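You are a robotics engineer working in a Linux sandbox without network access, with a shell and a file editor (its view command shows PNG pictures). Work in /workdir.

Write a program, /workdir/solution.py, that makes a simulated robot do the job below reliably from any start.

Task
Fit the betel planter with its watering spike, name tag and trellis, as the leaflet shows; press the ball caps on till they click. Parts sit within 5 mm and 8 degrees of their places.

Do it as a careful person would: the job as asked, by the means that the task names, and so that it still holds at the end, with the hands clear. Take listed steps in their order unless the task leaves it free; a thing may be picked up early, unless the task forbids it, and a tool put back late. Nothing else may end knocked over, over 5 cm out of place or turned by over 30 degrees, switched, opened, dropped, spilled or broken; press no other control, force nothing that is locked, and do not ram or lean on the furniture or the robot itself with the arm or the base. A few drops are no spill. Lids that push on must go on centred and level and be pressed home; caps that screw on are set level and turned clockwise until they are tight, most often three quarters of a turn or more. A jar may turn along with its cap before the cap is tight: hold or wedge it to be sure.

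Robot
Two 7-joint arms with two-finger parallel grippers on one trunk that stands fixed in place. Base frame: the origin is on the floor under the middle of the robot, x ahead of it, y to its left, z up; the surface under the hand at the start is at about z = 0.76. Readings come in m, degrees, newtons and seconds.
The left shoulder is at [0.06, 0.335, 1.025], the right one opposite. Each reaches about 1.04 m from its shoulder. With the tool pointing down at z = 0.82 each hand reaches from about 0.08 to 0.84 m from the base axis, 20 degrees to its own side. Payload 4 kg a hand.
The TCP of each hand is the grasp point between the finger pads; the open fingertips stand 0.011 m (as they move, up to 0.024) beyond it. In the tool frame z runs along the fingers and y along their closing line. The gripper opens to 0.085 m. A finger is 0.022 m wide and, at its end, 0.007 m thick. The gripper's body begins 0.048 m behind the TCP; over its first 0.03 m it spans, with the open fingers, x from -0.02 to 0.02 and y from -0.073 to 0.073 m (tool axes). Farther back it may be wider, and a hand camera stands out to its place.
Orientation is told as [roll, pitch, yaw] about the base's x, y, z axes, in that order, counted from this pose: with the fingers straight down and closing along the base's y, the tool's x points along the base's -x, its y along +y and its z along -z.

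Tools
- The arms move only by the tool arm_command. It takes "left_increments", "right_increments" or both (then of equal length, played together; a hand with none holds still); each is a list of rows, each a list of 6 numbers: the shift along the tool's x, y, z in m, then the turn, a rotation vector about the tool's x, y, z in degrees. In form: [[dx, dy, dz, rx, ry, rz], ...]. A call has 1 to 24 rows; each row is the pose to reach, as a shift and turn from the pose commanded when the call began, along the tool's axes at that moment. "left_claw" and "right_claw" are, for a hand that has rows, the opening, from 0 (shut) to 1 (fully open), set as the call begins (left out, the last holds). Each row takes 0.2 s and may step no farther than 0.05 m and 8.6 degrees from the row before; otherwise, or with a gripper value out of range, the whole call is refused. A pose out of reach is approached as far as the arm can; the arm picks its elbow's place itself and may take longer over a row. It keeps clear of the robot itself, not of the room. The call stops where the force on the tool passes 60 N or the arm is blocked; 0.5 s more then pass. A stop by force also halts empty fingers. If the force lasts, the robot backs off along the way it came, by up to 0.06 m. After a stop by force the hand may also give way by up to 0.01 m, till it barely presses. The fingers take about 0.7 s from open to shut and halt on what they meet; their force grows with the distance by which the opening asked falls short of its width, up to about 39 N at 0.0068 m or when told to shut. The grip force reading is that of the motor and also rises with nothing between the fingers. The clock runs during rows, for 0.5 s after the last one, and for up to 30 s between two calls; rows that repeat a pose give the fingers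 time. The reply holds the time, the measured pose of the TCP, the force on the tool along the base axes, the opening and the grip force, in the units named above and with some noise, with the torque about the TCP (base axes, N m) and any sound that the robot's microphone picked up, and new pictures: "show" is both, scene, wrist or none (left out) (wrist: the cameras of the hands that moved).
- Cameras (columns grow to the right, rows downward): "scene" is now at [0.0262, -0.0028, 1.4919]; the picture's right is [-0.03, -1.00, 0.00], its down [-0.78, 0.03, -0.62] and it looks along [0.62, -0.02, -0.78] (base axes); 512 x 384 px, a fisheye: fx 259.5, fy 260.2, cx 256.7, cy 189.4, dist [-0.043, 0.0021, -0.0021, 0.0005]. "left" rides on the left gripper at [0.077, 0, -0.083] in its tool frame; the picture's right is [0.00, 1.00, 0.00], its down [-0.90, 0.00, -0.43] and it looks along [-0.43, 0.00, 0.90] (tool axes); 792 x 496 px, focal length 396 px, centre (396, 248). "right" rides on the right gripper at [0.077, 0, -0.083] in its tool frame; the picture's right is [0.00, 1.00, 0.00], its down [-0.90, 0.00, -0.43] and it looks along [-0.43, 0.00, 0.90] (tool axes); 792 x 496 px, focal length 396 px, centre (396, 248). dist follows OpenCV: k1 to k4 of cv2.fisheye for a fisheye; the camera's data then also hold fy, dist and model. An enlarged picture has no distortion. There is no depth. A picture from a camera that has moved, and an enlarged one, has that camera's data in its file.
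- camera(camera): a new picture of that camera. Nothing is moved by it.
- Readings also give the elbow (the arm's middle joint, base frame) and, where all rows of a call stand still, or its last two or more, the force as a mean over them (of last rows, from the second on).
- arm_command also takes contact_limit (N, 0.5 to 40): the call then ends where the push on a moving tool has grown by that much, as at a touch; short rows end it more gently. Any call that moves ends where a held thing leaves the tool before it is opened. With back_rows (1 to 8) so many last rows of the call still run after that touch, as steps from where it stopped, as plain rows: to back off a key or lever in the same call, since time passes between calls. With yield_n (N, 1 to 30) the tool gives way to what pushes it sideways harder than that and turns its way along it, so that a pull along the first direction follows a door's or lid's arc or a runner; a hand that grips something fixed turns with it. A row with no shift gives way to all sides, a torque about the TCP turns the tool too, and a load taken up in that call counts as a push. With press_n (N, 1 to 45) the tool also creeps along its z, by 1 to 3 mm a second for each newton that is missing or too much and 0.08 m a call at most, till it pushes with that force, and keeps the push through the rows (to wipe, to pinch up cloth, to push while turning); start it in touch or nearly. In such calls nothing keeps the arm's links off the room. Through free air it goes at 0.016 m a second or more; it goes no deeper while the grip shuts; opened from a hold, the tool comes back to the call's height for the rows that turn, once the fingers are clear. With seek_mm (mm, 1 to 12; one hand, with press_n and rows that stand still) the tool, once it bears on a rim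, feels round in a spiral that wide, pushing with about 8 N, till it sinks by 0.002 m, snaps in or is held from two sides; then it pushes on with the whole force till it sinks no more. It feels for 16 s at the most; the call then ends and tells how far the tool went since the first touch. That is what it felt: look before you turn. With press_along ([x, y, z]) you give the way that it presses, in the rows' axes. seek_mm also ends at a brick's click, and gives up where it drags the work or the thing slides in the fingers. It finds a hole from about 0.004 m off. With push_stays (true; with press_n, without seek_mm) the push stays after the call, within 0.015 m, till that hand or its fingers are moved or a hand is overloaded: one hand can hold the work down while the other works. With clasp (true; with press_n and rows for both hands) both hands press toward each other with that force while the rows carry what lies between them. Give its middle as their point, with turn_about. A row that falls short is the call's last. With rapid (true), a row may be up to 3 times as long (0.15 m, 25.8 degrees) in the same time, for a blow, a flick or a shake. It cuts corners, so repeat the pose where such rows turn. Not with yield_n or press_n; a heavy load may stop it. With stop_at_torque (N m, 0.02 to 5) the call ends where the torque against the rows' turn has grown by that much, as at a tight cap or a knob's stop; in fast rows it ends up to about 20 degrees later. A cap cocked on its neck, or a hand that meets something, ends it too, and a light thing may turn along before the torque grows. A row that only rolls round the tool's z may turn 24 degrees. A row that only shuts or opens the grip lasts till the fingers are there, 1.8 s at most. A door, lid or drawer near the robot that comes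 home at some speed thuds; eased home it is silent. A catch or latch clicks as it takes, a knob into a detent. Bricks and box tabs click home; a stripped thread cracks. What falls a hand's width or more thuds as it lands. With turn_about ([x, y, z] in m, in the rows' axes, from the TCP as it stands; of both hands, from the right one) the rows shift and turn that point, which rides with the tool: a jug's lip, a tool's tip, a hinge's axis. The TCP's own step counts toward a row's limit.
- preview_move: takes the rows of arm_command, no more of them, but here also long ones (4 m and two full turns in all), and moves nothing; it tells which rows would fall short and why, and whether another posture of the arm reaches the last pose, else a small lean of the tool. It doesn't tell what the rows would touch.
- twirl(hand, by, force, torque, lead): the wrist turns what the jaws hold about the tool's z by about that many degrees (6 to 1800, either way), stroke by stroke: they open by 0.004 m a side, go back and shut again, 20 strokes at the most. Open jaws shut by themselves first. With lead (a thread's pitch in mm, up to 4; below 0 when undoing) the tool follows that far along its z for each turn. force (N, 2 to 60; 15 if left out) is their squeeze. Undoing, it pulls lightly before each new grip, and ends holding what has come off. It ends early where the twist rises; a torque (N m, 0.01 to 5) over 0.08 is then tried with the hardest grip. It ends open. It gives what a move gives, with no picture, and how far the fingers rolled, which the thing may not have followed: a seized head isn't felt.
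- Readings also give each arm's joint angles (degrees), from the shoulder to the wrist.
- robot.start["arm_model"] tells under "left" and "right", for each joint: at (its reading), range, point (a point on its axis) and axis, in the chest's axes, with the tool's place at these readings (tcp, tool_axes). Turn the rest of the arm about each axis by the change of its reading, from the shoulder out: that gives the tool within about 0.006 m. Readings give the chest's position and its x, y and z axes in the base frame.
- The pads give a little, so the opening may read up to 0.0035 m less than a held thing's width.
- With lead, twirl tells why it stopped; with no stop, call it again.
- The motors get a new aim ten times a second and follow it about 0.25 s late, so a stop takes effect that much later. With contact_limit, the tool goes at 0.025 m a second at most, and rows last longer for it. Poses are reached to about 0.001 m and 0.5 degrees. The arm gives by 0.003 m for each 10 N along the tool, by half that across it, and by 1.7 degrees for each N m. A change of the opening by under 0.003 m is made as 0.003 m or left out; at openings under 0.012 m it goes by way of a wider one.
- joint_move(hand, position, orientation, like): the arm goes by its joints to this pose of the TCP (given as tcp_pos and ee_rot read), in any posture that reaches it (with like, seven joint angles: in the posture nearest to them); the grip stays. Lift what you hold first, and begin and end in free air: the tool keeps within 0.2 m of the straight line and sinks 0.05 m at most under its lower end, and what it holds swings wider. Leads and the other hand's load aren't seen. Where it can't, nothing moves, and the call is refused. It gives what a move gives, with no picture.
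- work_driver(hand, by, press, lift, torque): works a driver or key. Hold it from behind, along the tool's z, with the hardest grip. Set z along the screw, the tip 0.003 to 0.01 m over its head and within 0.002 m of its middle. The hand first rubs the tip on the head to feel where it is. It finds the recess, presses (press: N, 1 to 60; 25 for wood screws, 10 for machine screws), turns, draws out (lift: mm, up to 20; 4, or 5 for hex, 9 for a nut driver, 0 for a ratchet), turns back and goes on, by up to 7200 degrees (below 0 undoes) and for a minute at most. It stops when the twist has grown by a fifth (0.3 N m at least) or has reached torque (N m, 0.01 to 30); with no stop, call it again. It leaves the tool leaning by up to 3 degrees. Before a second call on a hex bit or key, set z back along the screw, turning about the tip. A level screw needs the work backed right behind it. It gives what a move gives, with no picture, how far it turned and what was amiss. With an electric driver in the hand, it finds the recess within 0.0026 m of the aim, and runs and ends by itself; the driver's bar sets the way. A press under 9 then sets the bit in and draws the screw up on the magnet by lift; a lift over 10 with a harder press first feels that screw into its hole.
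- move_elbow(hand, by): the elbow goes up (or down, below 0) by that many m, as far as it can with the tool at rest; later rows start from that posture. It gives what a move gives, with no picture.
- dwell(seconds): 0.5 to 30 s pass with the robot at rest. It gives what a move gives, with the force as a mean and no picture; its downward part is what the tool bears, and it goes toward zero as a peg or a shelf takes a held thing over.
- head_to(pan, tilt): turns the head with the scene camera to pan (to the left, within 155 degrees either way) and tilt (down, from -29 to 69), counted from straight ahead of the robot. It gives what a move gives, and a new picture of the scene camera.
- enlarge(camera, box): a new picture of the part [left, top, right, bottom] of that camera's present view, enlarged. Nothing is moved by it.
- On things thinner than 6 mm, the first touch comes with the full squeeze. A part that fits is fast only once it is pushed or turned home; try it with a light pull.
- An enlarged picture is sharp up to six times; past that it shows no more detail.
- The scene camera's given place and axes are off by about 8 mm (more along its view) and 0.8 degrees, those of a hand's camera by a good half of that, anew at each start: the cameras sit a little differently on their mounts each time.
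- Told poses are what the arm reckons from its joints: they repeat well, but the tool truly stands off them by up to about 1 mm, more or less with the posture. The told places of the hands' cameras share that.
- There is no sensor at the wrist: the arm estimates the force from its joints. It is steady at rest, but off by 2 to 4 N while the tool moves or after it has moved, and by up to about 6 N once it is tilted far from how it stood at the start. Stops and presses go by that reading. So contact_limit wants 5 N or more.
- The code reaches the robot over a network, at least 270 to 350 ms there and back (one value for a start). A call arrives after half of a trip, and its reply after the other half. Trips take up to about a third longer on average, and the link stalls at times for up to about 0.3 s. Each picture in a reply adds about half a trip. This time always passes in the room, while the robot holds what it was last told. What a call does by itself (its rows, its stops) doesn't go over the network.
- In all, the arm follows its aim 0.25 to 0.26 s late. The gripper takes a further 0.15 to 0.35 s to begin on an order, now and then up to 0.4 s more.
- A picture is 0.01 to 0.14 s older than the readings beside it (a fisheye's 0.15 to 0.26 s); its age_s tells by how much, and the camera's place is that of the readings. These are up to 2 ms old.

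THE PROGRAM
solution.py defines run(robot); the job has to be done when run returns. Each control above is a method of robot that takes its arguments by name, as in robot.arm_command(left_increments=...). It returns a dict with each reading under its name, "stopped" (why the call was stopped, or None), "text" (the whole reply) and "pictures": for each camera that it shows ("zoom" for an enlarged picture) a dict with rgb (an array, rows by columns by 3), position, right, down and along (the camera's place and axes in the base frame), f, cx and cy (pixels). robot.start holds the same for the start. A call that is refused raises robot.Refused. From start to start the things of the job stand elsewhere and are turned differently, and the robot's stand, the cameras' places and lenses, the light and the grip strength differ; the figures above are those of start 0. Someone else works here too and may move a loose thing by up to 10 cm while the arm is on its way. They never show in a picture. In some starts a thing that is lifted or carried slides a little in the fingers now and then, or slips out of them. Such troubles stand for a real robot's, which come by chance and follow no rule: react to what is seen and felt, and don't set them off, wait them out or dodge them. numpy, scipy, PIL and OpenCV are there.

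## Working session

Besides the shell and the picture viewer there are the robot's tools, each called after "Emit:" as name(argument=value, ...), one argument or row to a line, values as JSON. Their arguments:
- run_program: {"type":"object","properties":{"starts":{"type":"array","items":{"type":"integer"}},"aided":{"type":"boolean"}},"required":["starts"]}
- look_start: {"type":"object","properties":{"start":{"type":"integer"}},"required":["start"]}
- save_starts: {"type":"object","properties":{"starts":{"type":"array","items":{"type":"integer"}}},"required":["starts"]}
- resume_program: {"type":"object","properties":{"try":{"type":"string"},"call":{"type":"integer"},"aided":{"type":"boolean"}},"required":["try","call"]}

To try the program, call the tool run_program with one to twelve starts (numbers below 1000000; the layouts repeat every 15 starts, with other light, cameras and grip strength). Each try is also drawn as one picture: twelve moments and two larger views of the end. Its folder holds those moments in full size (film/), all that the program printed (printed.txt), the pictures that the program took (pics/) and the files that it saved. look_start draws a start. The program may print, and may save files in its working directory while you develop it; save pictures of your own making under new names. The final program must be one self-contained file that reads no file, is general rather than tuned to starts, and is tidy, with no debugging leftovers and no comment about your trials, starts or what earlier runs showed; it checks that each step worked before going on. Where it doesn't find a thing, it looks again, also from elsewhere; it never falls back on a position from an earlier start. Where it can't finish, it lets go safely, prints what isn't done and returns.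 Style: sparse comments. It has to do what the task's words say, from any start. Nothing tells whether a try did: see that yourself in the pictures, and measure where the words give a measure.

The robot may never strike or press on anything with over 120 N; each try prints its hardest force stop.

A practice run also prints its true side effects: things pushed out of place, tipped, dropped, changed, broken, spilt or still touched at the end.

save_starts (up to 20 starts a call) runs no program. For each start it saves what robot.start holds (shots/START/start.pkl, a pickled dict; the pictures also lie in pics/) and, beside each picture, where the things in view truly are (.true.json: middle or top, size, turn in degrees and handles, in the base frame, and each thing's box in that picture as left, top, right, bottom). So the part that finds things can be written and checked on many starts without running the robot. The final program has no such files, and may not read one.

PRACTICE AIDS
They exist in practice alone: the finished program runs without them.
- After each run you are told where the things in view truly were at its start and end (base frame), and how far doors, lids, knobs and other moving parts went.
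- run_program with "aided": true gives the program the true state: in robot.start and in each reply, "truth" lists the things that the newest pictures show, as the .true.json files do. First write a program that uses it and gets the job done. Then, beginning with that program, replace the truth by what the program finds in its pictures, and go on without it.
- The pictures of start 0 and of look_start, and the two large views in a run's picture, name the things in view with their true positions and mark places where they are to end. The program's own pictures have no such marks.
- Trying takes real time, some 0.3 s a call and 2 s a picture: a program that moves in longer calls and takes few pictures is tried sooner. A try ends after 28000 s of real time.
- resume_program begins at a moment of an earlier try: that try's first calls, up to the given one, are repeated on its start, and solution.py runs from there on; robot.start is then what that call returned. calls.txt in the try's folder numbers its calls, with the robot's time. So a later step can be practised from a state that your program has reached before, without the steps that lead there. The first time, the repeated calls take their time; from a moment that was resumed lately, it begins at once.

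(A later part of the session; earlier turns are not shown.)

```bash
cd /workdir && cat src/c_vision.py
```

```text
# ---------------------------------------------------------------- vision

# Per colour: hue, its tolerance, and the saturations between which it becomes certain.
COLOURS = np.array([(133, 24, 0.15, 0.3), (39.5, 5.5, 0.18, 0.33), (47.5, 5, 0.3, 0.5),
                    (14, 6, 0.22, 0.42), (31, 5, 0.18, 0.33)], 'f4')


def likeness(hsv, colour):
    hue, width, pale, sure = np.moveaxis(COLOURS[colour], -1, 0)
    off = np.square((hsv[..., 0] - hue) / width)
    return ((hsv[..., 1] - pale) / (sure - pale)).clip(0, 1) * (hsv[..., 2] / 12 - 1).clip(0, 1) / (1 + off * off * off)


def told_pose(picture):
    axes = np.stack([picture['right'], picture['down'], picture['along']], 1)
    return frame(picture['position'], Rotation.from_matrix(axes).as_matrix())


class Camera:
    """A hand camera: its told place on the hand, its error on the mount and its colour cast."""

    def __init__(self, picture, hand):
        self.on_hand, self.mount, self.white = inv(hand) @ told_pose(picture), np.eye(4), np.ones(3, 'f4')
        self.lens = {key: picture[key] for key in ('rgb', 'f', 'cx', 'cy')}


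class View:
    """A hand camera's picture, or without one, what it would see from that pose of the hand."""

    def __init__(self, camera, hand, gap, picture=None):
        lens = picture or camera.lens
        self.camera, self.hand, self.rgb, self.f = camera, hand, np.asarray(lens['rgb']), lens['f']
        self.middle, self.size = np.array([lens['cx'], lens['cy']]) - 0.5, np.array(self.rgb.shape[1::-1])
        balls = finger_balls(gap)
        self.fingers, self.held = np.c_[apply(hand, balls[:, :3]), balls[:, 3]], []

    @property
    def pose(self):
        return self.hand @ self.camera.on_hand @ self.camera.mount

    @property
    def eye(self):
        return self.pose[:3, 3]

    def image(self):
        return cv2.GaussianBlur(self.rgb.astype('f4') / self.camera.white, (0, 0), 0.7)

    def project(self, P):
        pose = self.pose
        c = (P - pose[:3, 3]) @ pose[:3, :3]
        return self.middle + self.f * c[..., :2] / np.maximum(c[..., 2:], MM)

    def rays(self, pixels):
        pose = self.pose
        return (pixels - self.middle) / self.f @ pose[:3, :2].T + pose[:3, 2]

    def hit(self, pixels, z):
        """Where the pixels' rays meet the level z."""
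        rays, eye = self.rays(pixels), self.eye
        return eye + rays * ((z - eye[2]) / np.minimum(rays[..., 2], -1e-3))[..., None]

    def shows(self, P):
        eye, pixels = self.eye, self.project(P)
        to = self.fingers[:, :3] - eye
        along = unit(P - eye) @ to.T
        hidden = (along ** 2 > norm(to) ** 2 - self.fingers[:, 3] ** 2) & (along < norm(P - eye)[:, None])
        return ((pixels > 3) & (pixels < self.size - 4)).all(1) & ~hidden.any(1)

    def paint(self, thing, scale):
        """The thing's pieces as (colour, polygon), farthest first."""
        shape = thing.shape
        order = np.argsort(-np.abs(shape.z.mean(1) - apply(inv(thing.pose), self.eye)[2]))
        corners = (self.project(apply(thing.pose, shape.corners)).clip(-2000, 3000) + 0.5) * scale - 0.5
        return [(int(shape.colour[i]), cv2.convexHull(corners[i].round().astype('i4'))[:, 0])
                for i in order if shape.colour[i] != HOLE]

    def outline(self, thing, others, only=None):
        """The thing's visible edges: points, directions across them, and the colours behind and ahead."""
        eye = self.eye
        pixel = norm(thing.centre - eye) / self.f
        P, tangent = thing.shape.edges(apply(inv(thing.pose), eye), round(3 * pixel / MM + 0.5) * MM)
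        P = apply(thing.pose, P)
        across = cross(tangent @ thing.pose[:3, :3].T, unit(P - eye))
        keep = self.shows(P) & (norm(across) > 0.15)
        P, across = P[keep], unit(across[keep])
        beside = across * max(1.2 * pixel, 0.5 * MM)
        world = [thing] + [other for other in others + self.held if other is not thing]
        depth, colours = cast(world, eye, unit(np.vstack([P, P - beside, P + beside]) - eye),
                              np.repeat([0.2 * MM, 0, 0], len(P)))
        colours = colours.reshape(3, -1)[1:].T
        own = np.isin(colours, only or thing.shape.colour) & (colours < HOLE)
        keep = (depth[:len(P)] > norm(P - eye) - 0.5 * MM) & (colours[:, 0] != colours[:, 1]) & own.any(1)
        return P[keep], across[keep], colours[keep]

    def edge_evidence(self, P, across, colours, reach):
        """Offsets across each edge, and at each of them its sharpness and the expected change of colour."""
        pixels = self.project(P)
        step = (self.project(P + across * MM) - pixels) / MM
        offsets = np.maximum(0.5 / norm(step), reach / 20)[:, None] * np.arange(-24, 25)
        at = (pixels[:, None] + offsets[..., None] * step[:, None]).astype('f4')
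        strip = cv2.remap(self.image, at, None, cv2.INTER_LINEAR, borderMode=cv2.BORDER_REPLICATE)
        hsv, colours = cv2.cvtColor(strip, cv2.COLOR_RGB2HSV), colours.T[..., None]
        behind, ahead = likeness(hsv, np.minimum(colours, WOOD)) * (colours < HOLE)
        darker = np.log((hsv[:, :-8, 2] + 3) / (hsv[:, 8:, 2] + 3)) * ((colours[1] == HOLE) * 1.5 - (colours[0] == HOLE) * 1.5)
        own = np.maximum(behind[:, :-8], ahead[:, 8:])
        change = np.max([behind[:, :-8] - behind[:, 8:], ahead[:, 8:] - ahead[:, :-8], own * darker], 0).clip(0, 1)
        slope = norm(strip[:, 5:-3] - strip[:, 3:-5]) * own * (0.15 + change)
        return offsets[:, 4:-4], slope / (slope.max(1, keepdims=True) + 6), change


def fit(thing, views, others, slack, axes=np.eye(3), reach=5 * MM, only=None):
    """Moves the thing onto its edges in the views; slack is its freedom in mm and degrees along axes.

    Returns the share of its outline that the pictures bear out.
    """
    slack, moved = np.repeat([MM, DEG], 3) * slack, np.zeros(6)
    for span in (reach, reach * 0.5, reach * 0.25):
        centre, rows, seeing = thing.centre, [], []
        for view in views:
            P, across, colours = view.outline(thing, others, only)
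            if len(P):
                seeing.append(view)
                rows.append((np.c_[across @ axes, cross(P - centre, across) @ axes], norm(P - view.eye) / view.f,
                             *view.edge_evidence(P, across, colours, span)))
        if sum(len(r[0]) for r in rows) < 10:
            return 0.0
        J, pixel, offsets, evidence, change = (np.concatenate(a) for a in zip(*rows))
        views, step, each, noise = seeing, np.zeros(6), np.arange(len(J)), 0.6 * pixel + 0.3 * MM
        for width in span * np.array([1, 0.7, 0.5, 0.35, 0.25]):
            width = np.maximum(width, noise)
            off = (offsets - (J @ step)[:, None]) / width[:, None]
            best = (evidence * np.exp(-off ** 2 / 2)).argmax(1).clip(1, offsets.shape[1] - 2)
            a, b, c = (evidence[each, best + k] for k in (-1, 0, 1))
            peak = ((a - c) / np.minimum(2 * (a - 2 * b + c), -1e-6)).clip(-1, 1)
            found = offsets[each, best] + peak * (offsets[:, 1] - offsets[:, 0])
            weight = b / (1 + ((found - J @ step) / width) ** 2) ** 2 / noise ** 2
            step = np.linalg.solve(J.T * weight @ J + np.diag(slack ** -2), J.T * weight @ found - moved / slack ** 2)
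        moved += step
        R = turn(axes @ step[3:])
        thing.pose = frame(centre + axes @ step[:3] - R @ centre, R) @ thing.pose
    borne_out = np.minimum(2 * change[each, best], 1) * np.exp(-((found - J @ step) / noise) ** 2 / 2)
    return borne_out.sum() / (len(J) + 10)


@functools.cache
def resting_axes(roll, tilt, yaw):
    return Rotation.from_euler('xyz', [roll, tilt, yaw], degrees=True).as_matrix()


def guesses(kind, view, others, levels, within):
    """Scored resting poses that match the colours which the other things leave unexplained."""
    shape, (main, rests) = SHAPES[kind], LOOKS[kind]
    scale = min(1.0, max(view.eye[2] - levels[0], 0.05) / view.f / (0.8 * MM + shape.radius / 45))
    hsv = cv2.cvtColor(cv2.resize(view.image, None, fx=scale, fy=scale, interpolation=cv2.INTER_AREA), cv2.COLOR_RGB2HSV)
    like = {colour: likeness(hsv, colour) for colour in set(shape.colour) - {HOLE, OTHER}}
    explained = np.zeros(hsv.shape[:2], 'u1')
    for other in others:
        if main in other.shape.colour:
            for colour, polygon in view.paint(other, scale):
                if colour == main:
                    cv2.fillConvexPoly(explained, polygon, 1)
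    like[main][cv2.dilate(explained, np.ones((3, 3))) > 0] *= 0.4
    _, _, stats, middles = cv2.connectedComponentsWithStats((like[main] > 0.55).astype('u1'))
    pixels, found = (middles + 0.5) / scale - 0.5, []
    least = 300 if kind == 'planter' else 15
    blobs = [b for b in 1 + np.argsort(-stats[1:, 4]) if stats[b, 4] > least and within(view.hit(pixels[b], levels[0]))]
    for blob, level, (roll, tilt, yaws) in itertools.product(blobs[:6], levels, rests):
        z = level - ((shape.corners - shape.centre) @ resting_axes(roll, tilt, 0)[2]).min()
        spot, scored = view.hit(pixels[blob], z), []
        for R in (resting_axes(roll, tilt, yaw) for yaw in yaws):
            score, shift = match(view.paint(Thing(kind, frame(spot - R @ shape.centre, R)), scale), like, stats[blob])
            scored.append((score, frame(view.hit(pixels[blob] + shift / scale, z) - R @ shape.centre, R)))
        found += [s for i, s in enumerate(scored) if s[0] >= max(0.15, scored[i - 1][0], scored[(i + 1) % len(scored)][0])]
    return found


def match(polygons, like, blob):
    """Slides painted polygons over a blob; returns the best score and its shift."""
    points = np.vstack([p for _, p in polygons])
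    corner, size = points.min(0) - 3, np.ptp(points, axis=0) + 7
    if size.max() > 400:
        return 0.0, np.zeros(2)
    stencil = np.full(size[::-1], OTHER, 'u1')
    for colour, polygon in polygons:
        cv2.fillConvexPoly(stencil, polygon - corner, colour)
    play = np.minimum(np.abs(blob[2:4] - size) // 2 + size // 6 + 2, 60)
    window, score = tuple(int(n) for n in size + 2 * play), 0
    for colour, seen in like.items():
        inside = (stencil == colour).astype('f4')
        seen = cv2.warpAffine(seen, np.c_[np.eye(2), play - corner], window, flags=cv2.INTER_NEAREST)
        score = score + cv2.matchTemplate(seen, 2 * inside - 0.7 * cv2.dilate(inside, np.ones((7, 7))), cv2.TM_CCORR)
    _, best, _, at = cv2.minMaxLoc(score)
    return best / 1.3 / max((stencil != OTHER).sum(), 1), at - play


def find(kind, views, others, table, levels, count, within):
    """Up to count things of this kind that the views show besides the others, the surest first."""
    downward = [view for view in views if view.pose[2, 2] < -0.87] or views
    poses = sorted((g for view in downward for g in guesses(kind, view, others, levels, within)), key=lambda g: -g[0])
    lean, tried, fitted = 0.1 if kind in ('planter', 'rack') else 8, [], []
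    for _, pose in poses:
        thing = Thing(kind, pose)
        if len(tried) >= 6 + 6 * count or any(
                norm(thing.centre - t.centre) < 8 * MM and angle(pose, t.pose) < 25 for t in tried):
            continue
        tried.append(Thing(kind, pose))
        support = fit(thing, views, others, (10, 10, 6, lean, lean, 10), reach=9 * MM)
        if support > 0.25:
            support = fit(thing, views, others, (3, 3, 3, lean, lean, 5), reach=3 * MM)
        if support > 0.4 and -8 * MM < clearance(thing.surface, 0, [], table).min() and clearance(
                thing.surface, 0, others, table).min() < 13 * MM:
            fitted.append((support, thing))
    things = []
    for support, thing in sorted(fitted, key=lambda f: -f[0]):
        if len(things) < count and clearance(thing.centre[None], 0, things, 0)[0] > 4 * MM:
            things.append(thing)
            thing.support = support  #dev
    find.debug = fitted  #dev
    return things


def white_balance(views):
    pixels = np.vstack([view.rgb[::4, ::4].reshape(-1, 3) for view in views]).astype('f4')
    pixels = pixels[(pixels.max(1) < 245) & (pixels.min(1) > 50)]
    return np.median(pixels / pixels[:, 1:2], 0)


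def common_marks(views):
    """For each two views, the pixels at which they show the same spots."""
    sift, found, pairs = cv2.SIFT_create(1500, contrastThreshold=0.02), [], []
    for view in views:
        keys, marks = sift.detectAndCompute(cv2.cvtColor(view.rgb, cv2.COLOR_RGB2GRAY), None)
        if len(keys) > 20:
            found.append((view, np.array([k.pt for k in keys]) - 0.25, marks))
    for (a, pixels_a, marks_a), (b, pixels_b, marks_b) in itertools.combinations(found, 2):
        matches = np.array([(m.queryIdx, m.trainIdx) for m, n in cv2.BFMatcher().knnMatch(marks_a, marks_b, k=2)
                            if m.distance < 0.8 * n.distance], int).reshape(-1, 2)
        pairs.append((a, pixels_a[matches[:, 0]], b, pixels_b[matches[:, 1]]))
    return pairs


def calibrate(cameras, pairs, table):
    """Fits the cameras' mounts and the table's height so that the cloth's pattern agrees in all views."""
    flat = []
    for a, u, b, v in pairs:
        close = np.flatnonzero(norm(a.hit(u, table) - b.hit(v, table)) < 0.03)
        if len(close) >= 15:
            close = close[::1 + len(close) // 80]
            flat.append((a, u[close], b, v[close]))

    def misfit(x):
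        for camera, error in zip(cameras, x[1:].reshape(-1, 6)):
            camera.mount = frame(error[:3] * MM, turn(error[3:] * 0.1 * DEG))
        z = table + x[0] * MM
        return np.concatenate([(a.hit(u, z) - b.hit(v, z))[:, :2].ravel() / MM for a, u, b, v in flat] + [x / 20])

    x = np.zeros(1 + 6 * len(cameras))
    for scale in (4, 1, 0.5):
        x = least_squares(misfit, x, loss='cauchy', f_scale=scale, max_nfev=15).x
    log('calibration', x, np.median(np.abs(misfit(x))), len(flat))  #dev
    if np.median(np.abs(misfit(x))) > 2 or len(flat) < 6:
        raise Failed('the cameras do not agree on the table')
    return table + x[0] * MM


def leaflet_pose(pairs, table, behind):
    """The plane through most of the raised marks beyond x = behind; None if there is none."""
    points = []
    for a, u, b, v in pairs:
        ray_a, ray_b, base = unit(a.rays(u)), unit(b.rays(v)), b.eye - a.eye
        n = cross(ray_a, ray_b)
        P = a.eye + ray_a * ((cross(base, ray_b) * n).sum(1) / (norm(n) ** 2 + 1e-9))[:, None]
        points.append(P[(np.abs(unit(n) @ base) < 2 * MM) & (norm(n) > 0.12) & (P[:, 2] > table + 0.02)
                        & (P[:, 2] < table + 0.3) & (P[:, 0] > behind) & (P[:, 0] < behind + 0.4)])
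    P = np.vstack(points)
    best = P[:0], None
    for yaw, tilt in itertools.product(range(-30, 31, 2), range(0, 46, 3)):
        R = resting_axes(0, tilt, yaw)
        close = np.abs((P @ R[:, 0])[:, None] - P[::3] @ R[:, 0]) < 5 * MM
        if close.size and close.sum(0).max() > len(best[0]):
            best = P[close[:, close.sum(0).argmax()]], R
    P, R = best
    if len(P) < 30:
        return None
    middle = R @ np.percentile(P @ R, [3, 97], axis=0).mean(0)
    return frame(middle + R[:, 2] * (table - middle[2]) / R[2, 2], R)
```

```bash
cd /workdir && cat src/d_arm.py src/z_dev.py dev/build.py
```

```text
# ---------------------------------------------------------------- the arms

class Chain:
    """One arm's joints, evaluated for many postures at once."""

    SEEDS = np.radians([[0, 30, -30, 85, 10, 65, roll] for roll in (-110, 0, 110)]
                       + [[0, 50, -30, 90, 30, -50, roll] for roll in (-90, 90)]
                       + [[0, 60, -70, 90, *wrist, roll] for wrist in ((100, 60), (-80, -60)) for roll in (-90, 90)])

    def __init__(self, start, name):
        model, chest = start['arm_model'][name], frame(start['chest position'], np.array(start['chest axes']).T)
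        self.side = 1 if name == 'left' else -1
        self.at, (self.low, self.high) = np.radians(model['at']), np.radians(model['range']).T
        self.point, self.axis = apply(chest, model['point']), unit(np.array(model['axis']) @ chest[:3, :3].T)
        self.tool = chest @ frame(model['tcp'], Rotation.from_matrix(np.array(model['tool_axes']).T).as_matrix())
        self.skew = cross(np.eye(3)[None], self.axis[:, None])

    def forward(self, q):
        """The tool's poses, and each joint's point and axis."""
        R, t, points, axes = np.tile(np.eye(3), (len(q), 1, 1)), np.zeros((len(q), 3)), [], []
        for a, point, axis, K in zip((q - self.at).T[..., None, None], self.point, self.axis, self.skew):
            points.append(R @ point + t)
            axes.append(R @ axis)
            R = R @ (np.eye(3) + np.sin(a) * K + (1 - np.cos(a)) * (K @ K))
            t = points[-1] - R @ point
        T = np.tile(np.eye(4), (len(q), 1, 1))
        T[:, :3, :3], T[:, :3, 3] = R, t
        return T @ self.tool, np.stack(points, 1), np.stack(axes, 1)

    def solve(self, goals, q, steps, comfort=0.0):
        """Postures for the goals from q on, and their degrees to spare (below zero if out of reach).

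        With comfort, the spare joint is used to keep off the joints' ends and the elbow up.
        """
        for i in range(steps + 1):
            T, P, A = self.forward(q)
            e = np.c_[goals[:, :3, 3] - T[:, :3, 3], 0.3 * rotvec(goals[:, :3, :3] @ T[:, :3, :3].swapaxes(1, 2))]
            spare = np.minimum(q - self.low, self.high - q)
            if i == steps:
                spare[:, 3] = np.minimum(spare[:, 3], q[:, 3] - 0.3)
                return q, np.where(norm(e) < MM, spare.min(1) / DEG, -90)
            J = np.concatenate([cross(A, T[:, None, :3, 3] - P), 0.3 * A], 2).swapaxes(1, 2)
            weighted = np.clip(spare / 0.15, 0.03, 1)[..., None] * J.swapaxes(1, 2)
            inverse = weighted @ np.linalg.inv(J @ weighted + 3e-4 * np.eye(6))
            dq = inverse @ (e / np.maximum(norm(e) / 0.15, 1)[:, None])[..., None]
            if comfort and i < steps - 4:
                wish = np.exp((self.low - q) / 0.3) - np.exp((q - self.high) / 0.3)
                wish[:, :3] += cross(A[:, :3], P[:, 3:4] - P[:, :3]) @ [0, 0.3 * self.side, 0.6]
                dq += comfort * (np.eye(7) - inverse @ J) @ wish[..., None]
            q = np.clip(q + dq[..., 0].clip(-0.5, 0.5), self.low, self.high)

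    def easiest(self, goals):
        n = len(self.SEEDS)
        q, spare = self.solve(np.repeat(goals, n, 0), np.tile(self.SEEDS, (len(goals), 1)), 26, 0.4)
        strain = np.abs(q - self.SEEDS[1]) @ [2, 2, 2, 0, 5, 2, 1] - np.minimum(spare, 22)
        return q.reshape(-1, n, 7)[np.arange(len(goals)), strain.reshape(-1, n).argmin(1)]


class Arm:
    def __init__(self, robot, name, world):
        self.robot, self.name, self.world, self.reply = robot, name, world, robot.start
        self.chain, self.aim = Chain(robot.start, name), self.pose
        self.camera = Camera(robot.start['pictures'][name], self.pose)
        self.held = self.grip = None

    @property
    def pose(self):
        R = Rotation.from_euler('xyz', self.reply[self.name + '_ee_rot'], degrees=True).as_matrix()
        return frame(self.reply[self.name + '_tcp_pos'], R @ FINGERS_DOWN)

    @property
    def q(self):
        return np.radians(self.reply[self.name + '_joint angles'])

    @property
    def gap(self):
        return float(np.clip(self.reply[self.name + '_finger_gap'], 0, 0.085))

    def view_from(self, hand, picture=None):
        view = View(self.camera, hand, self.gap, picture)
        if self.held:
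            view.held = [Thing(self.held.kind, hand @ self.grip)]
        return view

    def look(self):
        picture = self.robot.camera(camera=self.name)['pictures'][self.name]
        return self.view_from(told_pose(picture) @ inv(self.camera.on_hand), picture)

    def jaws(self, gap):
        self.reply = self.robot.arm_command(
            **{self.name + '_increments': [[0] * 6], self.name + '_claw': float(min(gap / 0.085, 1))})

    def line(self, *goals, step=0.03, **options):
        """Straight moves through the goals; returns why they were stopped, if they were."""
        poses = []
        for a, b in zip((self.aim, *goals), goals):
            n = 1 + int(max(norm(b[:3, 3] - a[:3, 3]) / step, angle(a, b) / 5))
            turned = rotvec(a[:3, :3].T @ b[:3, :3])
            poses += [frame(a[:3, 3] + s * (b - a)[:3, 3], a[:3, :3] @ turn(s * turned)) for s in np.arange(1, n + 1) / n]
        for i in range(0, len(poses), 24):
            moves = inv(self.aim) @ np.array(poses[i:i + 24])
            rows = np.c_[moves[:, :3, 3], rotvec(moves[:, :3, :3]) / DEG].tolist()
            self.reply = self.robot.arm_command(**{self.name + '_increments': rows}, **options)
            self.aim = poses[i:i + 24][-1]
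            stopped = self.reply['stopped'] or ('out of reach' in self.reply['text'] and 'out of reach')
            if stopped or 'press_n' in options:
                log('stopped', stopped, (self.pose - self.aim)[:3, 3] / MM, self.reply[self.name + '_force'])  #dev
                self.aim = self.pose
                return stopped
        return None

    def move(self, *goals, **options):
        stopped = self.line(*goals, **options)
        if stopped:
            raise Failed(f'the {self.name} arm was stopped: {stopped}')

    def balls(self, gap, loaded):
        load = [np.c_[P, np.full(len(P), MM)] for P in ([Thing(self.held.kind, self.grip).surface] if loaded else [])]
        return np.vstack([finger_balls(gap), BODY_BALLS, *load])

    def forearm_room(self, q):
        joints = self.chain.forward(q)[1]
        P = joints[:, 3:4] + (joints[:, 5:6] - joints[:, 3:4]) * np.linspace(0, 1, 6)[:, None]
        return clearance(P, 0.06, self.world.things, self.world.table).min(1)

    def postures(self, ways, room):
        """Cost and joint angles for working along each way: a row of nearby poses with that much room."""
        cost, q = np.full(len(ways), np.inf), np.zeros((len(ways), 7))
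        free, n = np.flatnonzero(room > 0.8 * MM), ways.shape[1]
        if len(free):
            q[free] = self.chain.easiest(ways[free, 0])
            along, spare = self.chain.solve(ways[free].reshape(-1, 4, 4), np.repeat(q[free], n, 0), 10, 0.2)
            spare = np.where(self.forearm_room(along) > 0.01, spare, -90).reshape(-1, n).min(1)
            cost[free] = np.where(spare > 3, (np.maximum(30 - spare, 0) / 18) ** 2
                                  + (np.maximum(10 - room[free] / MM, 0) / 7) ** 2, np.inf)
        return cost, q

    def travel(self, goal, q):
        """Goes by the joints to the pose goal in posture q, by a way that touches nothing."""
        refusal = 'no free way'
        for _ in range(3):
            for way in itertools.islice(self.routes(q), 1):
                log('travel', self.name, len(way), ((q - self.q) / DEG).round(), (q / DEG).round())  #dev
                try:
                    for posture in way[:-1]:
                        self.hop(self.chain.forward(posture[None])[0][0], posture)
                    return self.hop(goal, q)
                except self.robot.Refused as refused:
                    log('REFUSED', refused)  #dev
                    refusal = refused
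        raise Failed(f'the {self.name} arm cannot go there: {refusal}')

    def hop(self, goal, q):
        orientation = Rotation.from_matrix(goal[:3, :3] @ FINGERS_DOWN).as_euler('xyz', degrees=True)
        self.reply = self.robot.joint_move(hand=self.name, position=goal[:3, 3].tolist(),
                                           orientation=orientation.tolist(), like=(q / DEG).tolist())
        self.aim = self.pose if self.reply['stopped'] else goal
        if np.abs(self.q - q).max() > 8 * DEG: log('POSTURE OFF', ((self.q - q) / DEG).round())  #dev
        if self.reply['stopped']:
            raise Failed(f'the {self.name} arm was stopped: {self.reply["stopped"]}')

    def routes(self, goal):
        """Free ways to a posture, shortest first, each as a list of postures not far apart."""
        ends, balls = np.array([self.q, goal]), self.balls(self.gap, self.held)
        mids = ends[0] + np.outer([0, 0.5, 1], ends[1] - ends[0])
        lifts = np.array([(x, 0, z) for z in (0.05, 0.1, 0.17, 0.25) for x in (0, -0.09)])
        mids = np.repeat(mids, len(lifts), 0)
        vias, spare = self.chain.solve(shifted(self.chain.forward(mids)[0], np.tile(lifts, (3, 1))), mids, 12, 0.2)
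        nodes = np.vstack([ends, vias[spare > 0], self.chain.SEEDS[:3]])
        length = np.abs(nodes[:, None] - nodes).max(2)

        def room(q):
            T = self.chain.forward(q)[0]
            return np.minimum(self.world.room(T, balls), self.forearm_room(q)), T[:, :3, 3]

        end_room, end_places = room(ends)

        @functools.cache
        def free(a, b):
            free_room, places = room(np.linspace(nodes[a], nodes[b], 3 + int(length[a, b] / (1.5 * DEG))))
            needed = np.minimum(end_room - 2 * MM + 0.2 * norm(places[:, None] - end_places), 0.025).min(1)
            over_table = not self.held or places[:, 0].min() > min(end_places[:, 0].min(), 0.5) - 0.08
            return over_table and (free_room > needed).all()

        paths = [(0, *via, 1) for n in range(3) for via in itertools.permutations(range(2, len(nodes)), n)]
        for path in sorted(paths, key=lambda p: sum(length[leg] + 0.2 for leg in zip(p, p[1:]))):
            if all(free(*leg) for leg in zip(path, path[1:])):
                yield [q for a, b in zip(path, path[1:])
                       for q in np.linspace(nodes[a], nodes[b], 2 + int(length[a, b] / (75 * DEG)))[1:]]

    def visit(self, goals, penalty=0.0):
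        """Travels to the best of the poses; False if none can be reached."""
        goals = np.array(goals)
        cost, q = self.postures(goals[:, None], self.world.room(goals, self.balls(self.gap, self.held)) - 0.012)
        best = (cost + penalty).argmin()
        if np.isfinite(cost[best]):
            self.travel(goals[best], q[best])
        return np.isfinite(cost[best])




import time as _time, pickle as _pickle, os as _os
np.set_printoptions(precision=2, suppress=True, linewidth=200)
_LOG = {'t': 0, 'n': 0, 'f': None, 'pic': {}, 'shots': 0, 'start': _time.time()}


def log(*a):
    if _LOG['f'] is None:
        _LOG['f'] = open('log.txt', 'w')
    a = [round(float(x), 2) if isinstance(x, (float, np.floating)) else x for x in a]
    print(f"[{_LOG['n']:3d} {_LOG['t']:5.0f}s]", *a, file=_LOG['f'], flush=True)


def shot(view, things, others, name):
    _LOG['shots'] += 1
    c = view.camera
    with open('shots.pkl', 'ab') as f:
        _pickle.dump(dict(name=name, call=_LOG['n'], pic=view.serial, hand=view.hand, on_hand=c.on_hand, mount=c.mount, white=c.white,
                          f=view.f, middle=view.middle, fingers=view.fingers, things=[(t.kind, t.pose) for t in things],
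                          held=[(t.kind, t.pose) for t in view.held if t not in things],
                          others=[(t.kind, t.pose) for t in others if t not in things]), f)


_look = Arm.look


def _logged_look(self):
    view = _look(self)
    n = _LOG['pic'][self.name] = _LOG['pic'].get(self.name, 0) + 1
    view.serial = (self.name, n)
    shot(view, [], self.world.solids, 'look')
    return view


Arm.look = _logged_look


class Logged:
    def __init__(self, robot):
        self.robot, self.start, self.Refused, self.time, self.truth = robot, robot.start, robot.Refused, 0, {}

    def __getattr__(self, name):
        def call(**kw):
            _LOG['n'] += 1
            r = getattr(self.robot, name)(**kw)
            self.time = _LOG['t'] = r.get('time', _LOG['t'])
            for line in r.get('text', '').split('\n'):
                if 'heard' in line:
                    log('  ', line)
            if r.get('truth'):
                with open('truth.pkl', 'ab') as f:
                    _pickle.dump((_LOG['n'], r['truth']), f)
            return r
        return call
import glob,sys,re
final=len(sys.argv)>1
src=''.join(open(f).read() for f in sorted(glob.glob('/workdir/src/[a-y]_*.py' if final else '/workdir/src/*.py')))
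if final: src=''.join(l for l in src.splitlines(True) if not l.rstrip().endswith('#dev'))
compile(src,'solution.py','exec')
open('/workdir/solution.py','w').write(src); print(len(src.splitlines()),'lines')
```

```bash
cd /workdir && cat src/e_job.py
```

```text
# ---------------------------------------------------------------- the job

PARTS = {'rung': 2, 'long cane': 2, 'short cane': 2, 'tag': 1, 'spike': 1, 'cap': 2}
# Per kind, the ways to grip it: the place between the pads (closing along its y), the width, and a cost.
GRIPS = {
    'spike': [(offset(z=56), 36, 0)],
    'tag': [(offset(z=67), 4, 0)],
    'long cane': [(offset(z=99), 17, 0)],
    'short cane': [(offset(z=60), 17, 0)],
    'rung': [(offset(z=4), 22, 0)],
    'cap': [(offset(z=20.5), 22.6, 0)],
}
OPEN_TO_TAKE, OPEN_TO_LEAVE, LIFT = 14 * MM, 8 * MM, 55 * MM
# Shifts in mm with which a part is tried again when it has met a rim.
NUDGES = [(0, 0), (0, 0), (0, 0.8), (0, -0.8), (1.5, 0), (-1.5, 0), (0, 1.6), (0, -1.6)]


def turns(kind):
    """The turns about its upright axis that leave a part as it is."""
    return np.array([spin(a) for a in range(0, 360, 180 if kind in ('tag', 'rung') else 15)])


def grasps(kind):
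    """(cost, the hand's pose on the part, the width between the pads)."""
    for (place, width, cost), tilt, (inset, shallow) in itertools.product(
            GRIPS[kind], range(-105, 106, 15), ((12, 0), (8, 0.3), (5, 1.2))):
        hidden_foot = 'cane' in kind and 28 < tilt < 58
        hand = place @ hand_pose((0, 0, 0), 0, tilt) @ offset(z=inset - finger_reach(width * MM) / MM)
        yield cost + shallow + hidden_foot + abs(tilt - 5) / 35, hand, width * MM


def ways(poses, backs, ups):
    """For each pose: itself drawn back along the tool by each of backs, then raised by each of ups."""
    return np.stack([poses @ offset(z=-b / MM) for b in backs] + [shifted(poses, UP * u) for u in ups], 1)


class Seat:
    """A part's place: depth under the mouths, which are (thing, point on it in mm)."""

    def __init__(self, kind, depth, *mouths):
        self.kind, self.depth, self.mouths = kind, depth * MM, mouths

    @property
    def entries(self):
        return np.array([apply(thing.pose, np.array(point) * MM) for thing, point in self.mouths])

    @property
    def pose(self):
        entries = self.entries
        along = entries[1] - entries[0] if len(entries) == 2 else self.mouths[0][0].pose[:3, 0]
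        return frame(entries.mean(0) - UP * self.depth) @ spin(np.arctan2(along[1], along[0]) / DEG)

    def misfit(self, pose):
        """How far a part in that pose is above its place and beside it, at its worst foot."""
        feet = apply(pose, [(x * MM, 0, 0) for x in (PEGS if self.kind == 'rung' else [0])])
        d = feet[:, None] - (self.entries - UP * self.depth)
        return d[..., 2].mean(1).max(), norm(d[..., :2]).min(1).max()


class World:
    def __init__(self):
        self.table = 0.76
        self.fixed, self.loose, self.mounted = {'unknown': Thing('unknown', frame((0.38, 0, self.table)))}, [], []

    @property
    def things(self):
        return [*self.fixed.values(), *self.loose, *self.mounted]

    @property
    def solids(self):
        """The things that really block the view."""
        return [thing for thing in self.things if thing.kind not in ('unknown', 'clutter', 'leaflet')]

    def room(self, hands, balls, extra=()):
        P = balls[:, :3] @ hands[..., :3, :3].swapaxes(-1, -2) + hands[..., None, :3, 3]
        return clearance(P, balls[:, 3], self.things + list(extra), self.table).min(-1)

    def put_planter(self, pose):
        if 'planter' not in self.fixed:
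            self.fixed.update(planter=Thing('planter', pose), plant=Thing('plant', pose))
        change = pose @ inv(self.fixed['planter'].pose)
        for thing in (self.fixed['planter'], self.fixed['plant'], *self.mounted):
            thing.pose = change @ thing.pose

    def find(self, kind, views, count=1):
        levels = [self.table + {'planter': 0, 'rack': 0, 'rung': 14}.get(kind, 5) * MM]
        others = [thing for thing in self.solids if thing.kind != kind or kind in PARTS]
        found = find(kind, views, others, self.table, levels, count, lambda p: 0.33 < p[0] < 1 and abs(p[1]) < 0.85)
        if kind in PARTS and len(found) < count:
            planter = self.fixed['planter']
            found += find(kind, views, others + found, self.table, [self.table + 78 * MM], count - len(found),
                          lambda p: norm(p - planter.centre) < 0.14)
        log('find', kind, [(round(t.support, 2), t.centre / MM, t.pose[:3, 2]) for t in found])  #dev
        return found

    def take_stock(self, views):
        """Checks the things that the views should show, and looks in them for those that are missing."""
        def gone(thing):
            if sum(len(view.outline(thing, self.solids)[0]) for view in views) < 40:
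                return False
            return fit(Thing(thing.kind, thing.pose), views, [t for t in self.solids if t is not thing],
                       (2, 2, 2, 1, 1, 2), reach=3 * MM) < 0.45

        if 'planter' not in self.fixed or gone(self.fixed['planter']):
            for planter in self.find('planter', views):
                self.put_planter(planter.pose)
        if 'planter' not in self.fixed:
            return
        if 'rack' not in self.fixed or gone(self.fixed['rack']):
            self.fixed.update(('rack', rack) for rack in self.find('rack', views))
        self.loose = [part for part in self.loose if not gone(part)]
        for kind, count in PARTS.items():
            missing = count - sum(part.kind == kind for part in self.loose + self.mounted + self.carried)
            if missing:
                self.loose += self.find(kind, views, missing)
        canes = [[part.pose[:3, 3] for part in self.loose if part.kind == kind and part.pose[2, 2] > 0.98]
                 for kind in ('long cane', 'short cane')]
        if len(canes[0]) == len(canes[1]) == 2:
            back, front = np.mean(canes, 1)
            heading = spin(np.arctan2(*(back - front)[1::-1]) / DEG - 90)
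            self.fixed['stand'] = Thing('stand', frame((*(back + front)[:2] / 2, self.table)) @ heading
                                        @ offset(*-np.mean(STAND_PEGS, 0)))


class Job:
    def __init__(self, robot):
        self.world = World()
        self.world.carried = []
        self.left, self.right = self.arms = [Arm(robot, name, self.world) for name in ('left', 'right')]
        self.arm = None

    # ------------------------------------------------------------ looking

    def park(self, arm):
        side = arm.chain.side
        if not arm.visit([hand_pose((0.3, 0.58 * side, self.world.table + 0.34), 55 * side, 5)]):
            raise Failed(f'the {arm.name} arm cannot be moved aside')

    def use(self, arm):
        if self.arm and self.arm is not arm:
            self.park(self.arm)
        self.arm = arm

    def tour(self, arm):
        self.use(arm)
        side, views = arm.chain.side, []
        for x, y, z, heading, tilt in ((0.52, 0.47, 0.33, 70, 5), (0.62, 0.42, 0.33, 0, 25), (0.55, 0.28, 0.3, -15, 55),
                                       (0.62, 0.1, 0.33, 0, 25), (0.6, 0.2, 0.3, -80, 5)):
            if arm.visit([hand_pose((x, y * side, self.world.table + z + up), heading * side, tilt) for up in (0, 0.07)],
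                         np.arange(2)):
                views.append(arm.look())
        return views

    def survey(self):
        world = self.world
        for arm in (self.right, self.left):
            arm.jaws(0.085)
        self.park(self.right)
        views = []
        for arm in self.arms:
            views += self.tour(arm)
            arm.camera.white = white_balance([view for view in views if view.camera is arm.camera])
        pairs = common_marks(views)
        world.table = calibrate([arm.camera for arm in self.arms], pairs, world.table)
        world.take_stock(views)
        if 'planter' not in world.fixed:
            raise Failed('the planter is not to be seen')
        planter = world.fixed['planter'].pose[:3, 3]
        leaflet = leaflet_pose(pairs, world.table, planter[0] + 0.12)
        if leaflet is None:
            leaflet = frame(planter + 0.16 * EX) @ spin(25, EY)
        log('leaflet', leaflet[:3, 3], leaflet[:3, 0])  #dev
        del world.fixed['unknown']
        world.fixed.update(leaflet=Thing('leaflet', leaflet), clutter=Thing('clutter', frame(
            (max(leaflet[0, 3] + 0.12, 0.95), 0, world.table))))

    def look_at(self, point, distance=0.3):
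        """Pictures of a point from three sides."""
        arm, views = self.arm, []
        towards = np.arctan2(point[1] - 0.33 * arm.chain.side, point[0]) / DEG
        for heading, tilt in ((-35, 40), (35, 40), (0, 12)):
            goals, penalty = [], []
            for turned, tilted, farther in itertools.product((0, -25, 25), (0, 15, 30), (0, 0.08, 0.16)):
                hand = hand_pose(point, towards + heading + turned, tilt + tilted)
                camera = hand @ arm.camera.on_hand
                goals.append(shifted(hand, point - camera[:3, 3] - (distance + farther) * camera[:3, 2]))
                penalty.append(abs(turned) / 25 + tilted / 15 + farther / 0.08)
            if arm.visit(goals, np.array(penalty)):
                views.append(arm.look())
        return views

    def search(self, kind, near):
        """Looks round near, then everywhere, till a loose part of that kind is known."""
        world = self.world
        for arm in (None, self.arm, *self.arms):
            if arm is None and near is not None:
                self.arm.jaws(0.085)
                world.take_stock(self.look_at(np.r_[near[:2], world.table + 0.02], 0.36))
            elif arm:
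                self.use(arm)
                arm.jaws(0.085)
                world.take_stock(self.tour(arm))
            if any(part.kind == kind for part in world.loose):
                return
        raise Failed(f'no loose {kind} is to be seen')

    # ------------------------------------------------------------ taking

    def placings(self, arm, seat, grip, width):
        """The hand's ways into the seat for each turn of the part, with their costs and postures."""
        hands = seat.pose @ turns(seat.kind) @ inv(grip)
        way = ways(hands, (0, 0.02, 0.05), seat.depth * np.array([0.5, 1, 1]) + [0, 0.005, 0.03])
        room = self.world.room(way, arm.balls(width + OPEN_TO_LEAVE, False)).min(1)
        return hands, *arm.postures(way, room)

    def plan(self, part, seat):
        """The easiest (cost, arm, hand's pose on the part, width, posture) that takes the part to the seat."""
        pose, best = part.pose, (np.inf,)
        if len(turns(part.kind)) > 2 and pose[2, 2] < 0.99:
            pose = pose @ spin(np.arctan2(-pose[2, 1], -pose[2, 0]) / DEG)
        options = [(cost + 8 * max(-part.centre[1] * arm.chain.side, 0), arm, hand, width)
                   for cost, hand, width in grasps(part.kind) for arm in self.arms]
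        for cost, arm, hand, width in sorted(options, key=lambda option: option[0]):
            if cost + 0.8 > best[0]:
                break
            hands = pose @ turns(part.kind) @ hand
            way = ways(hands, (0, 0.015, 0.035, 0.06, 0.1), (0.025, LIFT))
            taking, q = arm.postures(way, self.world.room(way, arm.balls(width + OPEN_TO_TAKE, False)).min(1) + 0 * MM)
            if np.isfinite(taking).any():
                _, placing, q_there = self.placings(arm, seat, inv(hand), width)
                total = cost + (taking + 0.2 * np.abs(q - arm.q).max(1))[:, None] + placing \
                    + 0.4 * np.abs(q[:, None] - q_there).max(2)
                i = total.min(1).argmin()
                if total[i].min() < best[0]:
                    best = total[i].min(), arm, inv(part.pose) @ hands[i], width, q[i]
        return best

    def take(self, part, arm, hand, width, q):
        world, expected = self.world, part.pose
        self.use(arm)
        arm.jaws(width + OPEN_TO_TAKE)
        above = expected @ hand @ offset(z=-100)
        arm.travel(above, arm.chain.solve(above[None], q[None], 12, 0.2)[0][0])
        views = []
        for back in (100, 55):
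            if views:
                arm.move(part.pose @ hand @ offset(z=-back))
            views.append(arm.look())
            support = fit(part, views, world.solids, (4, 4, 2, 2, 2, 4) if len(views) == 1 else (3, 3, 2, 3, 3, 3))
            log('before taking', support, (part.pose - expected)[:3, 3] / MM, angle(part.pose, expected))  #dev
            shot(views[-1], [part], world.solids, 'take')  #dev
            if support < 0.45 or norm(part.centre - apply(expected, part.shape.centre)) > 8 * MM:
                world.loose.remove(part)
                self.lost_at = part.centre
                raise Failed(f'the {part.kind} is not where it was')
        goal = part.pose @ hand
        arm.line(goal, step=5 * MM, contact_limit=8)
        if norm((arm.pose - goal)[:3, 3]) > 3 * MM:
            arm.line(goal @ offset(z=-80))
            world.loose.remove(part)
            self.lost_at = part.centre
            raise Failed(f'the fingers met something at the {part.kind}')
        arm.jaws(0)
        log('gap', arm.gap / MM, width / MM)  #dev
        world.loose.remove(part)
        self.lost_at = part.centre
        if abs(arm.gap - width) > min(3 * MM, width / 2):
            arm.jaws(width + OPEN_TO_TAKE)
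            arm.line(goal @ offset(z=-80))
            raise Failed(f'the {part.kind} was not caught')
        arm.held, arm.grip, self.width = part, inv(arm.pose) @ part.pose, width
        world.carried.append(part)
        arm.move(shifted(goal, UP * LIFT), step=0.012)

    def fetch(self, seat):
        world = self.world
        if self.lost_at is not None or not any(part.kind == seat.kind for part in world.loose):
            self.search(seat.kind, self.lost_at)
            self.lost_at = None
        parts = [part for part in world.loose if part.kind == seat.kind]
        for part in sorted(parts, key=lambda part: norm(part.centre - seat.pose[:3, 3])):
            cost, *plan = self.plan(part, seat)
            if plan:
                log('plan', part.kind, round(cost, 2), plan[0].name, 'tilt', np.arccos(-plan[1][2, 2].clip(-1, 1)) / DEG * np.sign(plan[1][2, 0]), (part.pose @ plan[1])[:3, 2])  #dev
                return self.take(part, *plan)
        raise Failed(f'the {seat.kind} cannot be reached')

    # ------------------------------------------------------------ placing

    def still_held(self):
        arm = self.arm
        if arm.held and arm.gap < self.width - min(4 * MM, self.width / 2):
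            log('DROPPED', arm.gap)  #dev
            self.let_go()
            self.lost_at = arm.pose[:3, 3]
        return arm.held is not None

    def let_go(self):
        self.world.carried.clear()
        self.arm.held = None

    def look_held(self):
        """A picture, from which the part's pose in the hand is renewed."""
        arm = self.arm
        if not self.still_held():
            raise Failed('the part slipped out')
        view = arm.look()
        view.held, best = [], (0, None)
        for tipped, slid in itertools.product((0, -14, 14), (0, 10)):
            pads = offset(z=12)
            part = Thing(arm.held.kind, view.hand @ offset(z=slid) @ pads @ spin(tipped, EY) @ inv(pads) @ arm.grip)
            fit(part, [view], self.world.solids, (4, 1.5, 4, 1, 6, 1), view.hand[:3, :3], 6 * MM)
            support = fit(part, [view], self.world.solids, (1, 0.5, 1, 0.5, 1, 0.5), view.hand[:3, :3], 2 * MM)
            if support > best[0] + 0.04:
                best = support, part
            if support > 0.65:
                break
        if best[0] > 0.3:
            change = inv(view.hand) @ best[1].pose @ inv(arm.grip)  #dev
            log('in hand', round(best[0], 2), 'foot', ((inv(view.hand) @ best[1].pose - arm.grip)[:3, 3]) / MM, 'turn', rotvec(change[:3, :3]) / DEG)  #dev
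            arm.grip = inv(view.hand) @ best[1].pose
        else: log('IN HAND UNSEEN', best[0])  #dev
        view.held = [Thing(arm.held.kind, view.hand @ arm.grip)]
        arm.held.pose = view.held[0].pose
        shot(view, view.held, self.world.solids, 'held')  #dev
        return view

    def sights(self, seat, hover, q):
        """For each mouth, a pose left and one right of hover from which the camera sees it well."""
        arm, side = self.arm, hover[:3, 1]
        shifts = np.array([s * side + ahead * cross(side, UP) + up * UP for s in (-0.035, 0.035)
                           for ahead in np.arange(-0.12, 0.13, 0.04) for up in (0, 0.04)])
        way = np.stack([shifted(np.tile(hover, (len(shifts), 1, 1)), shifts * s) for s in (1, 0.8, 0.6, 0.4, 0.2)], 1)
        room = self.world.room(way, arm.balls(arm.gap, True))
        postures, spare = arm.chain.solve(way[:, 0], np.tile(q, (len(way), 1)), 12, 0.2)
        usable = np.flatnonzero((room.min(1) > 2 * MM) & (room[:, 0] > 6 * MM) & (spare > 3))
        chosen = []
        for (thing, _), entry in zip(seat.mouths, seat.entries):
            worth = np.zeros(len(shifts))
            for i in usable:
                P = arm.view_from(way[i, 0]).outline(thing, self.world.solids, [GREEN])[0]
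                worth[i] = (norm(P - entry) < 0.022).sum() / (1 + (norm(shifts[i]) / 0.14) ** 2)
            for half in np.split(np.arange(len(shifts)), 2):
                if worth[half].max() > 3:
                    chosen.append(half[worth[half].argmax()])
            log('sights', [(shifts[i] / MM).round() for i in chosen], worth[chosen].round())  #dev
        return [(way[i, 0], postures[i]) for i in dict.fromkeys(chosen)] or [(hover, q)]

    def measure(self, seat, views):
        """Renews the poses of the things that bear the seat."""
        world = self.world
        for thing, _ in seat.mouths:
            seen, others = Thing(thing.kind, thing.pose), [t for t in world.solids if t is not thing]
            if thing.kind == 'planter':
                fit(seen, views, others, (5, 5, 2, 0.2, 0.2, 3), reach=7 * MM)
                support = fit(seen, views, others, (1.5, 1.5, 1.5, 0.1, 0.1, 1), reach=2 * MM, only=[GREEN])
            else:
                fit(seen, views, others, (4, 4, 2, 1, 1, 1), reach=7 * MM)
                support = fit(seen, views, others, (1, 1, 1, 0.5, 0.5, 1), reach=2 * MM)
            log('measure', thing.kind, round(support, 2), (seen.centre - thing.centre) / MM, rotvec(seen.pose[:3, :3] @ thing.pose[:3, :3].T) / DEG)  #dev
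            for view in views: shot(view, [seen], others, 'target')  #dev
            if support < 0.4:
                world.take_stock(self.look_at(world.fixed['planter'].centre, 0.4))
                raise Failed(f'the {thing.kind} is not where it was')
            if thing.kind == 'planter':
                world.put_planter(seen.pose)
            else:
                thing.pose = seen.pose

    def insert(self, seat, nudge):
        """Aims the held part at its seat and lowers it; True if it went in."""
        arm = self.arm
        self.look_held()
        hands, cost, q = self.placings(arm, seat, arm.grip, self.width)
        cost += 0.5 * np.abs(q - arm.q).max(1)
        best = cost.argmin()
        if not np.isfinite(cost[best]):
            raise Failed(f'the {seat.kind} cannot be brought to its place')

        def above(height):
            pose = seat.pose @ offset(*nudge) @ turns(seat.kind)[best] @ inv(arm.grip)
            return shifted(pose, UP * height)

        hover, views = above(seat.depth + 0.018), []
        log('place', hover[:3, 2], round(cost[best], 2))  #dev
        for pose, posture in self.sights(seat, hover, arm.chain.solve(hover[None], q[best:best + 1], 10, 0.2)[0][0]):
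            if views:
                arm.move(hover, pose)
            else:
                arm.travel(pose, posture)
            views.append(self.look_held())
        self.measure(seat, views)
        arm.move(above(seat.depth + 0.018), above(seat.depth + 0.005))
        self.look_held()
        arm.line(above(seat.depth + 0.003), above(-0.001), step=4 * MM, contact_limit=8)
        self.look_held()
        high, aside = seat.misfit(arm.held.pose)
        log('INSERT', seat.kind, 'high', high / MM, 'aside', aside / MM, (arm.pose - above(0))[:3, 3] / MM)  #dev
        if seat.depth - high > min(0.55 * seat.depth, 0.014) and aside < 4 * MM:
            return True
        arm.move(shifted(arm.aim, UP * (seat.depth + 0.018 - min(high, seat.depth))), step=0.01)
        return False

    def click(self):
        """Presses the held cap down, harder each time, till it is heard to snap on."""
        arm = self.arm
        for force in (14, 20, 26, 33, 40):
            arm.line(shifted(arm.aim, -0.016 * UP), step=1.5 * MM, contact_limit=force)
            log('press', force, arm.pose[:3, 3] / MM, [line for line in arm.reply['text'].split('\n') if 'heard' in line])  #dev
            if 'heard' in arm.reply['text']:
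                return True
        return False

    def place(self, seat):
        arm, world = self.arm, self.world
        if not any(self.insert(seat, nudge) for nudge in NUDGES):
            raise Failed(f'the {seat.kind} does not go in')
        if seat.kind == 'cap' and not self.click():
            log('NO CLICK')  #dev
        part = arm.held
        part.pose = seat.pose
        self.let_go()
        arm.jaws(self.width + OPEN_TO_LEAVE)
        arm.move(arm.aim @ offset(z=-50), step=0.015)
        view = arm.look()
        support = fit(part, [view], world.solids, (2, 2, 3, 2, 2, 2))
        high, aside = seat.misfit(part.pose)
        log('SEATED', seat.kind, round(support, 2), high / MM, aside / MM)  #dev
        shot(view, [part], world.solids, 'seated')  #dev
        if support < 0.35 or abs(high) > 4 * MM or aside > 4 * MM:
            self.lost_at = part.centre
            raise Failed(f'the {seat.kind} does not sit in its place')
        part.pose = seat.pose
        world.mounted.append(part)
        return part

    def mount(self, seat):
        trouble = None
        for _ in range(6):
            try:
                if not self.still_held():
                    self.fetch(seat)
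                return self.place(seat)
            except Failed as failure:
                log('FAILED', failure)  #dev
                trouble = failure
        raise trouble

    def assemble(self):
        self.survey()
        self.lost_at = None
        planter = self.world.fixed['planter']
        self.mount(Seat('spike', 35, (planter, (*SOCKET, 80))))
        self.mount(Seat('tag', 40.5, (planter, (*SLOT, 80.5))))
        far_first = sorted(PEGS, key=lambda x: -x * planter.pose[0, 0])
        canes = [self.mount(Seat('long cane', 25, (planter, (x, 0, 115)))) for x in far_first]
        self.mount(Seat('rung', 33, *((cane, (0, 0, 143)) for cane in canes)))
        canes = [self.mount(Seat('short cane', 25, (cane, (0, 0, 143)))) for cane in canes]
        self.mount(Seat('rung', 19, *((cane, (0, 0, 89)) for cane in canes)))
        for cane in canes:
            self.mount(Seat('cap', 11, (cane, (0, 0, 89))))
        self.park(self.arm)


def run(robot):
    robot = Logged(robot)  #dev
    try:
        Job(robot).assemble()
        print('DONE', robot.time)  #dev
    except Failed as failure:
        print('Not finished:', failure)
```

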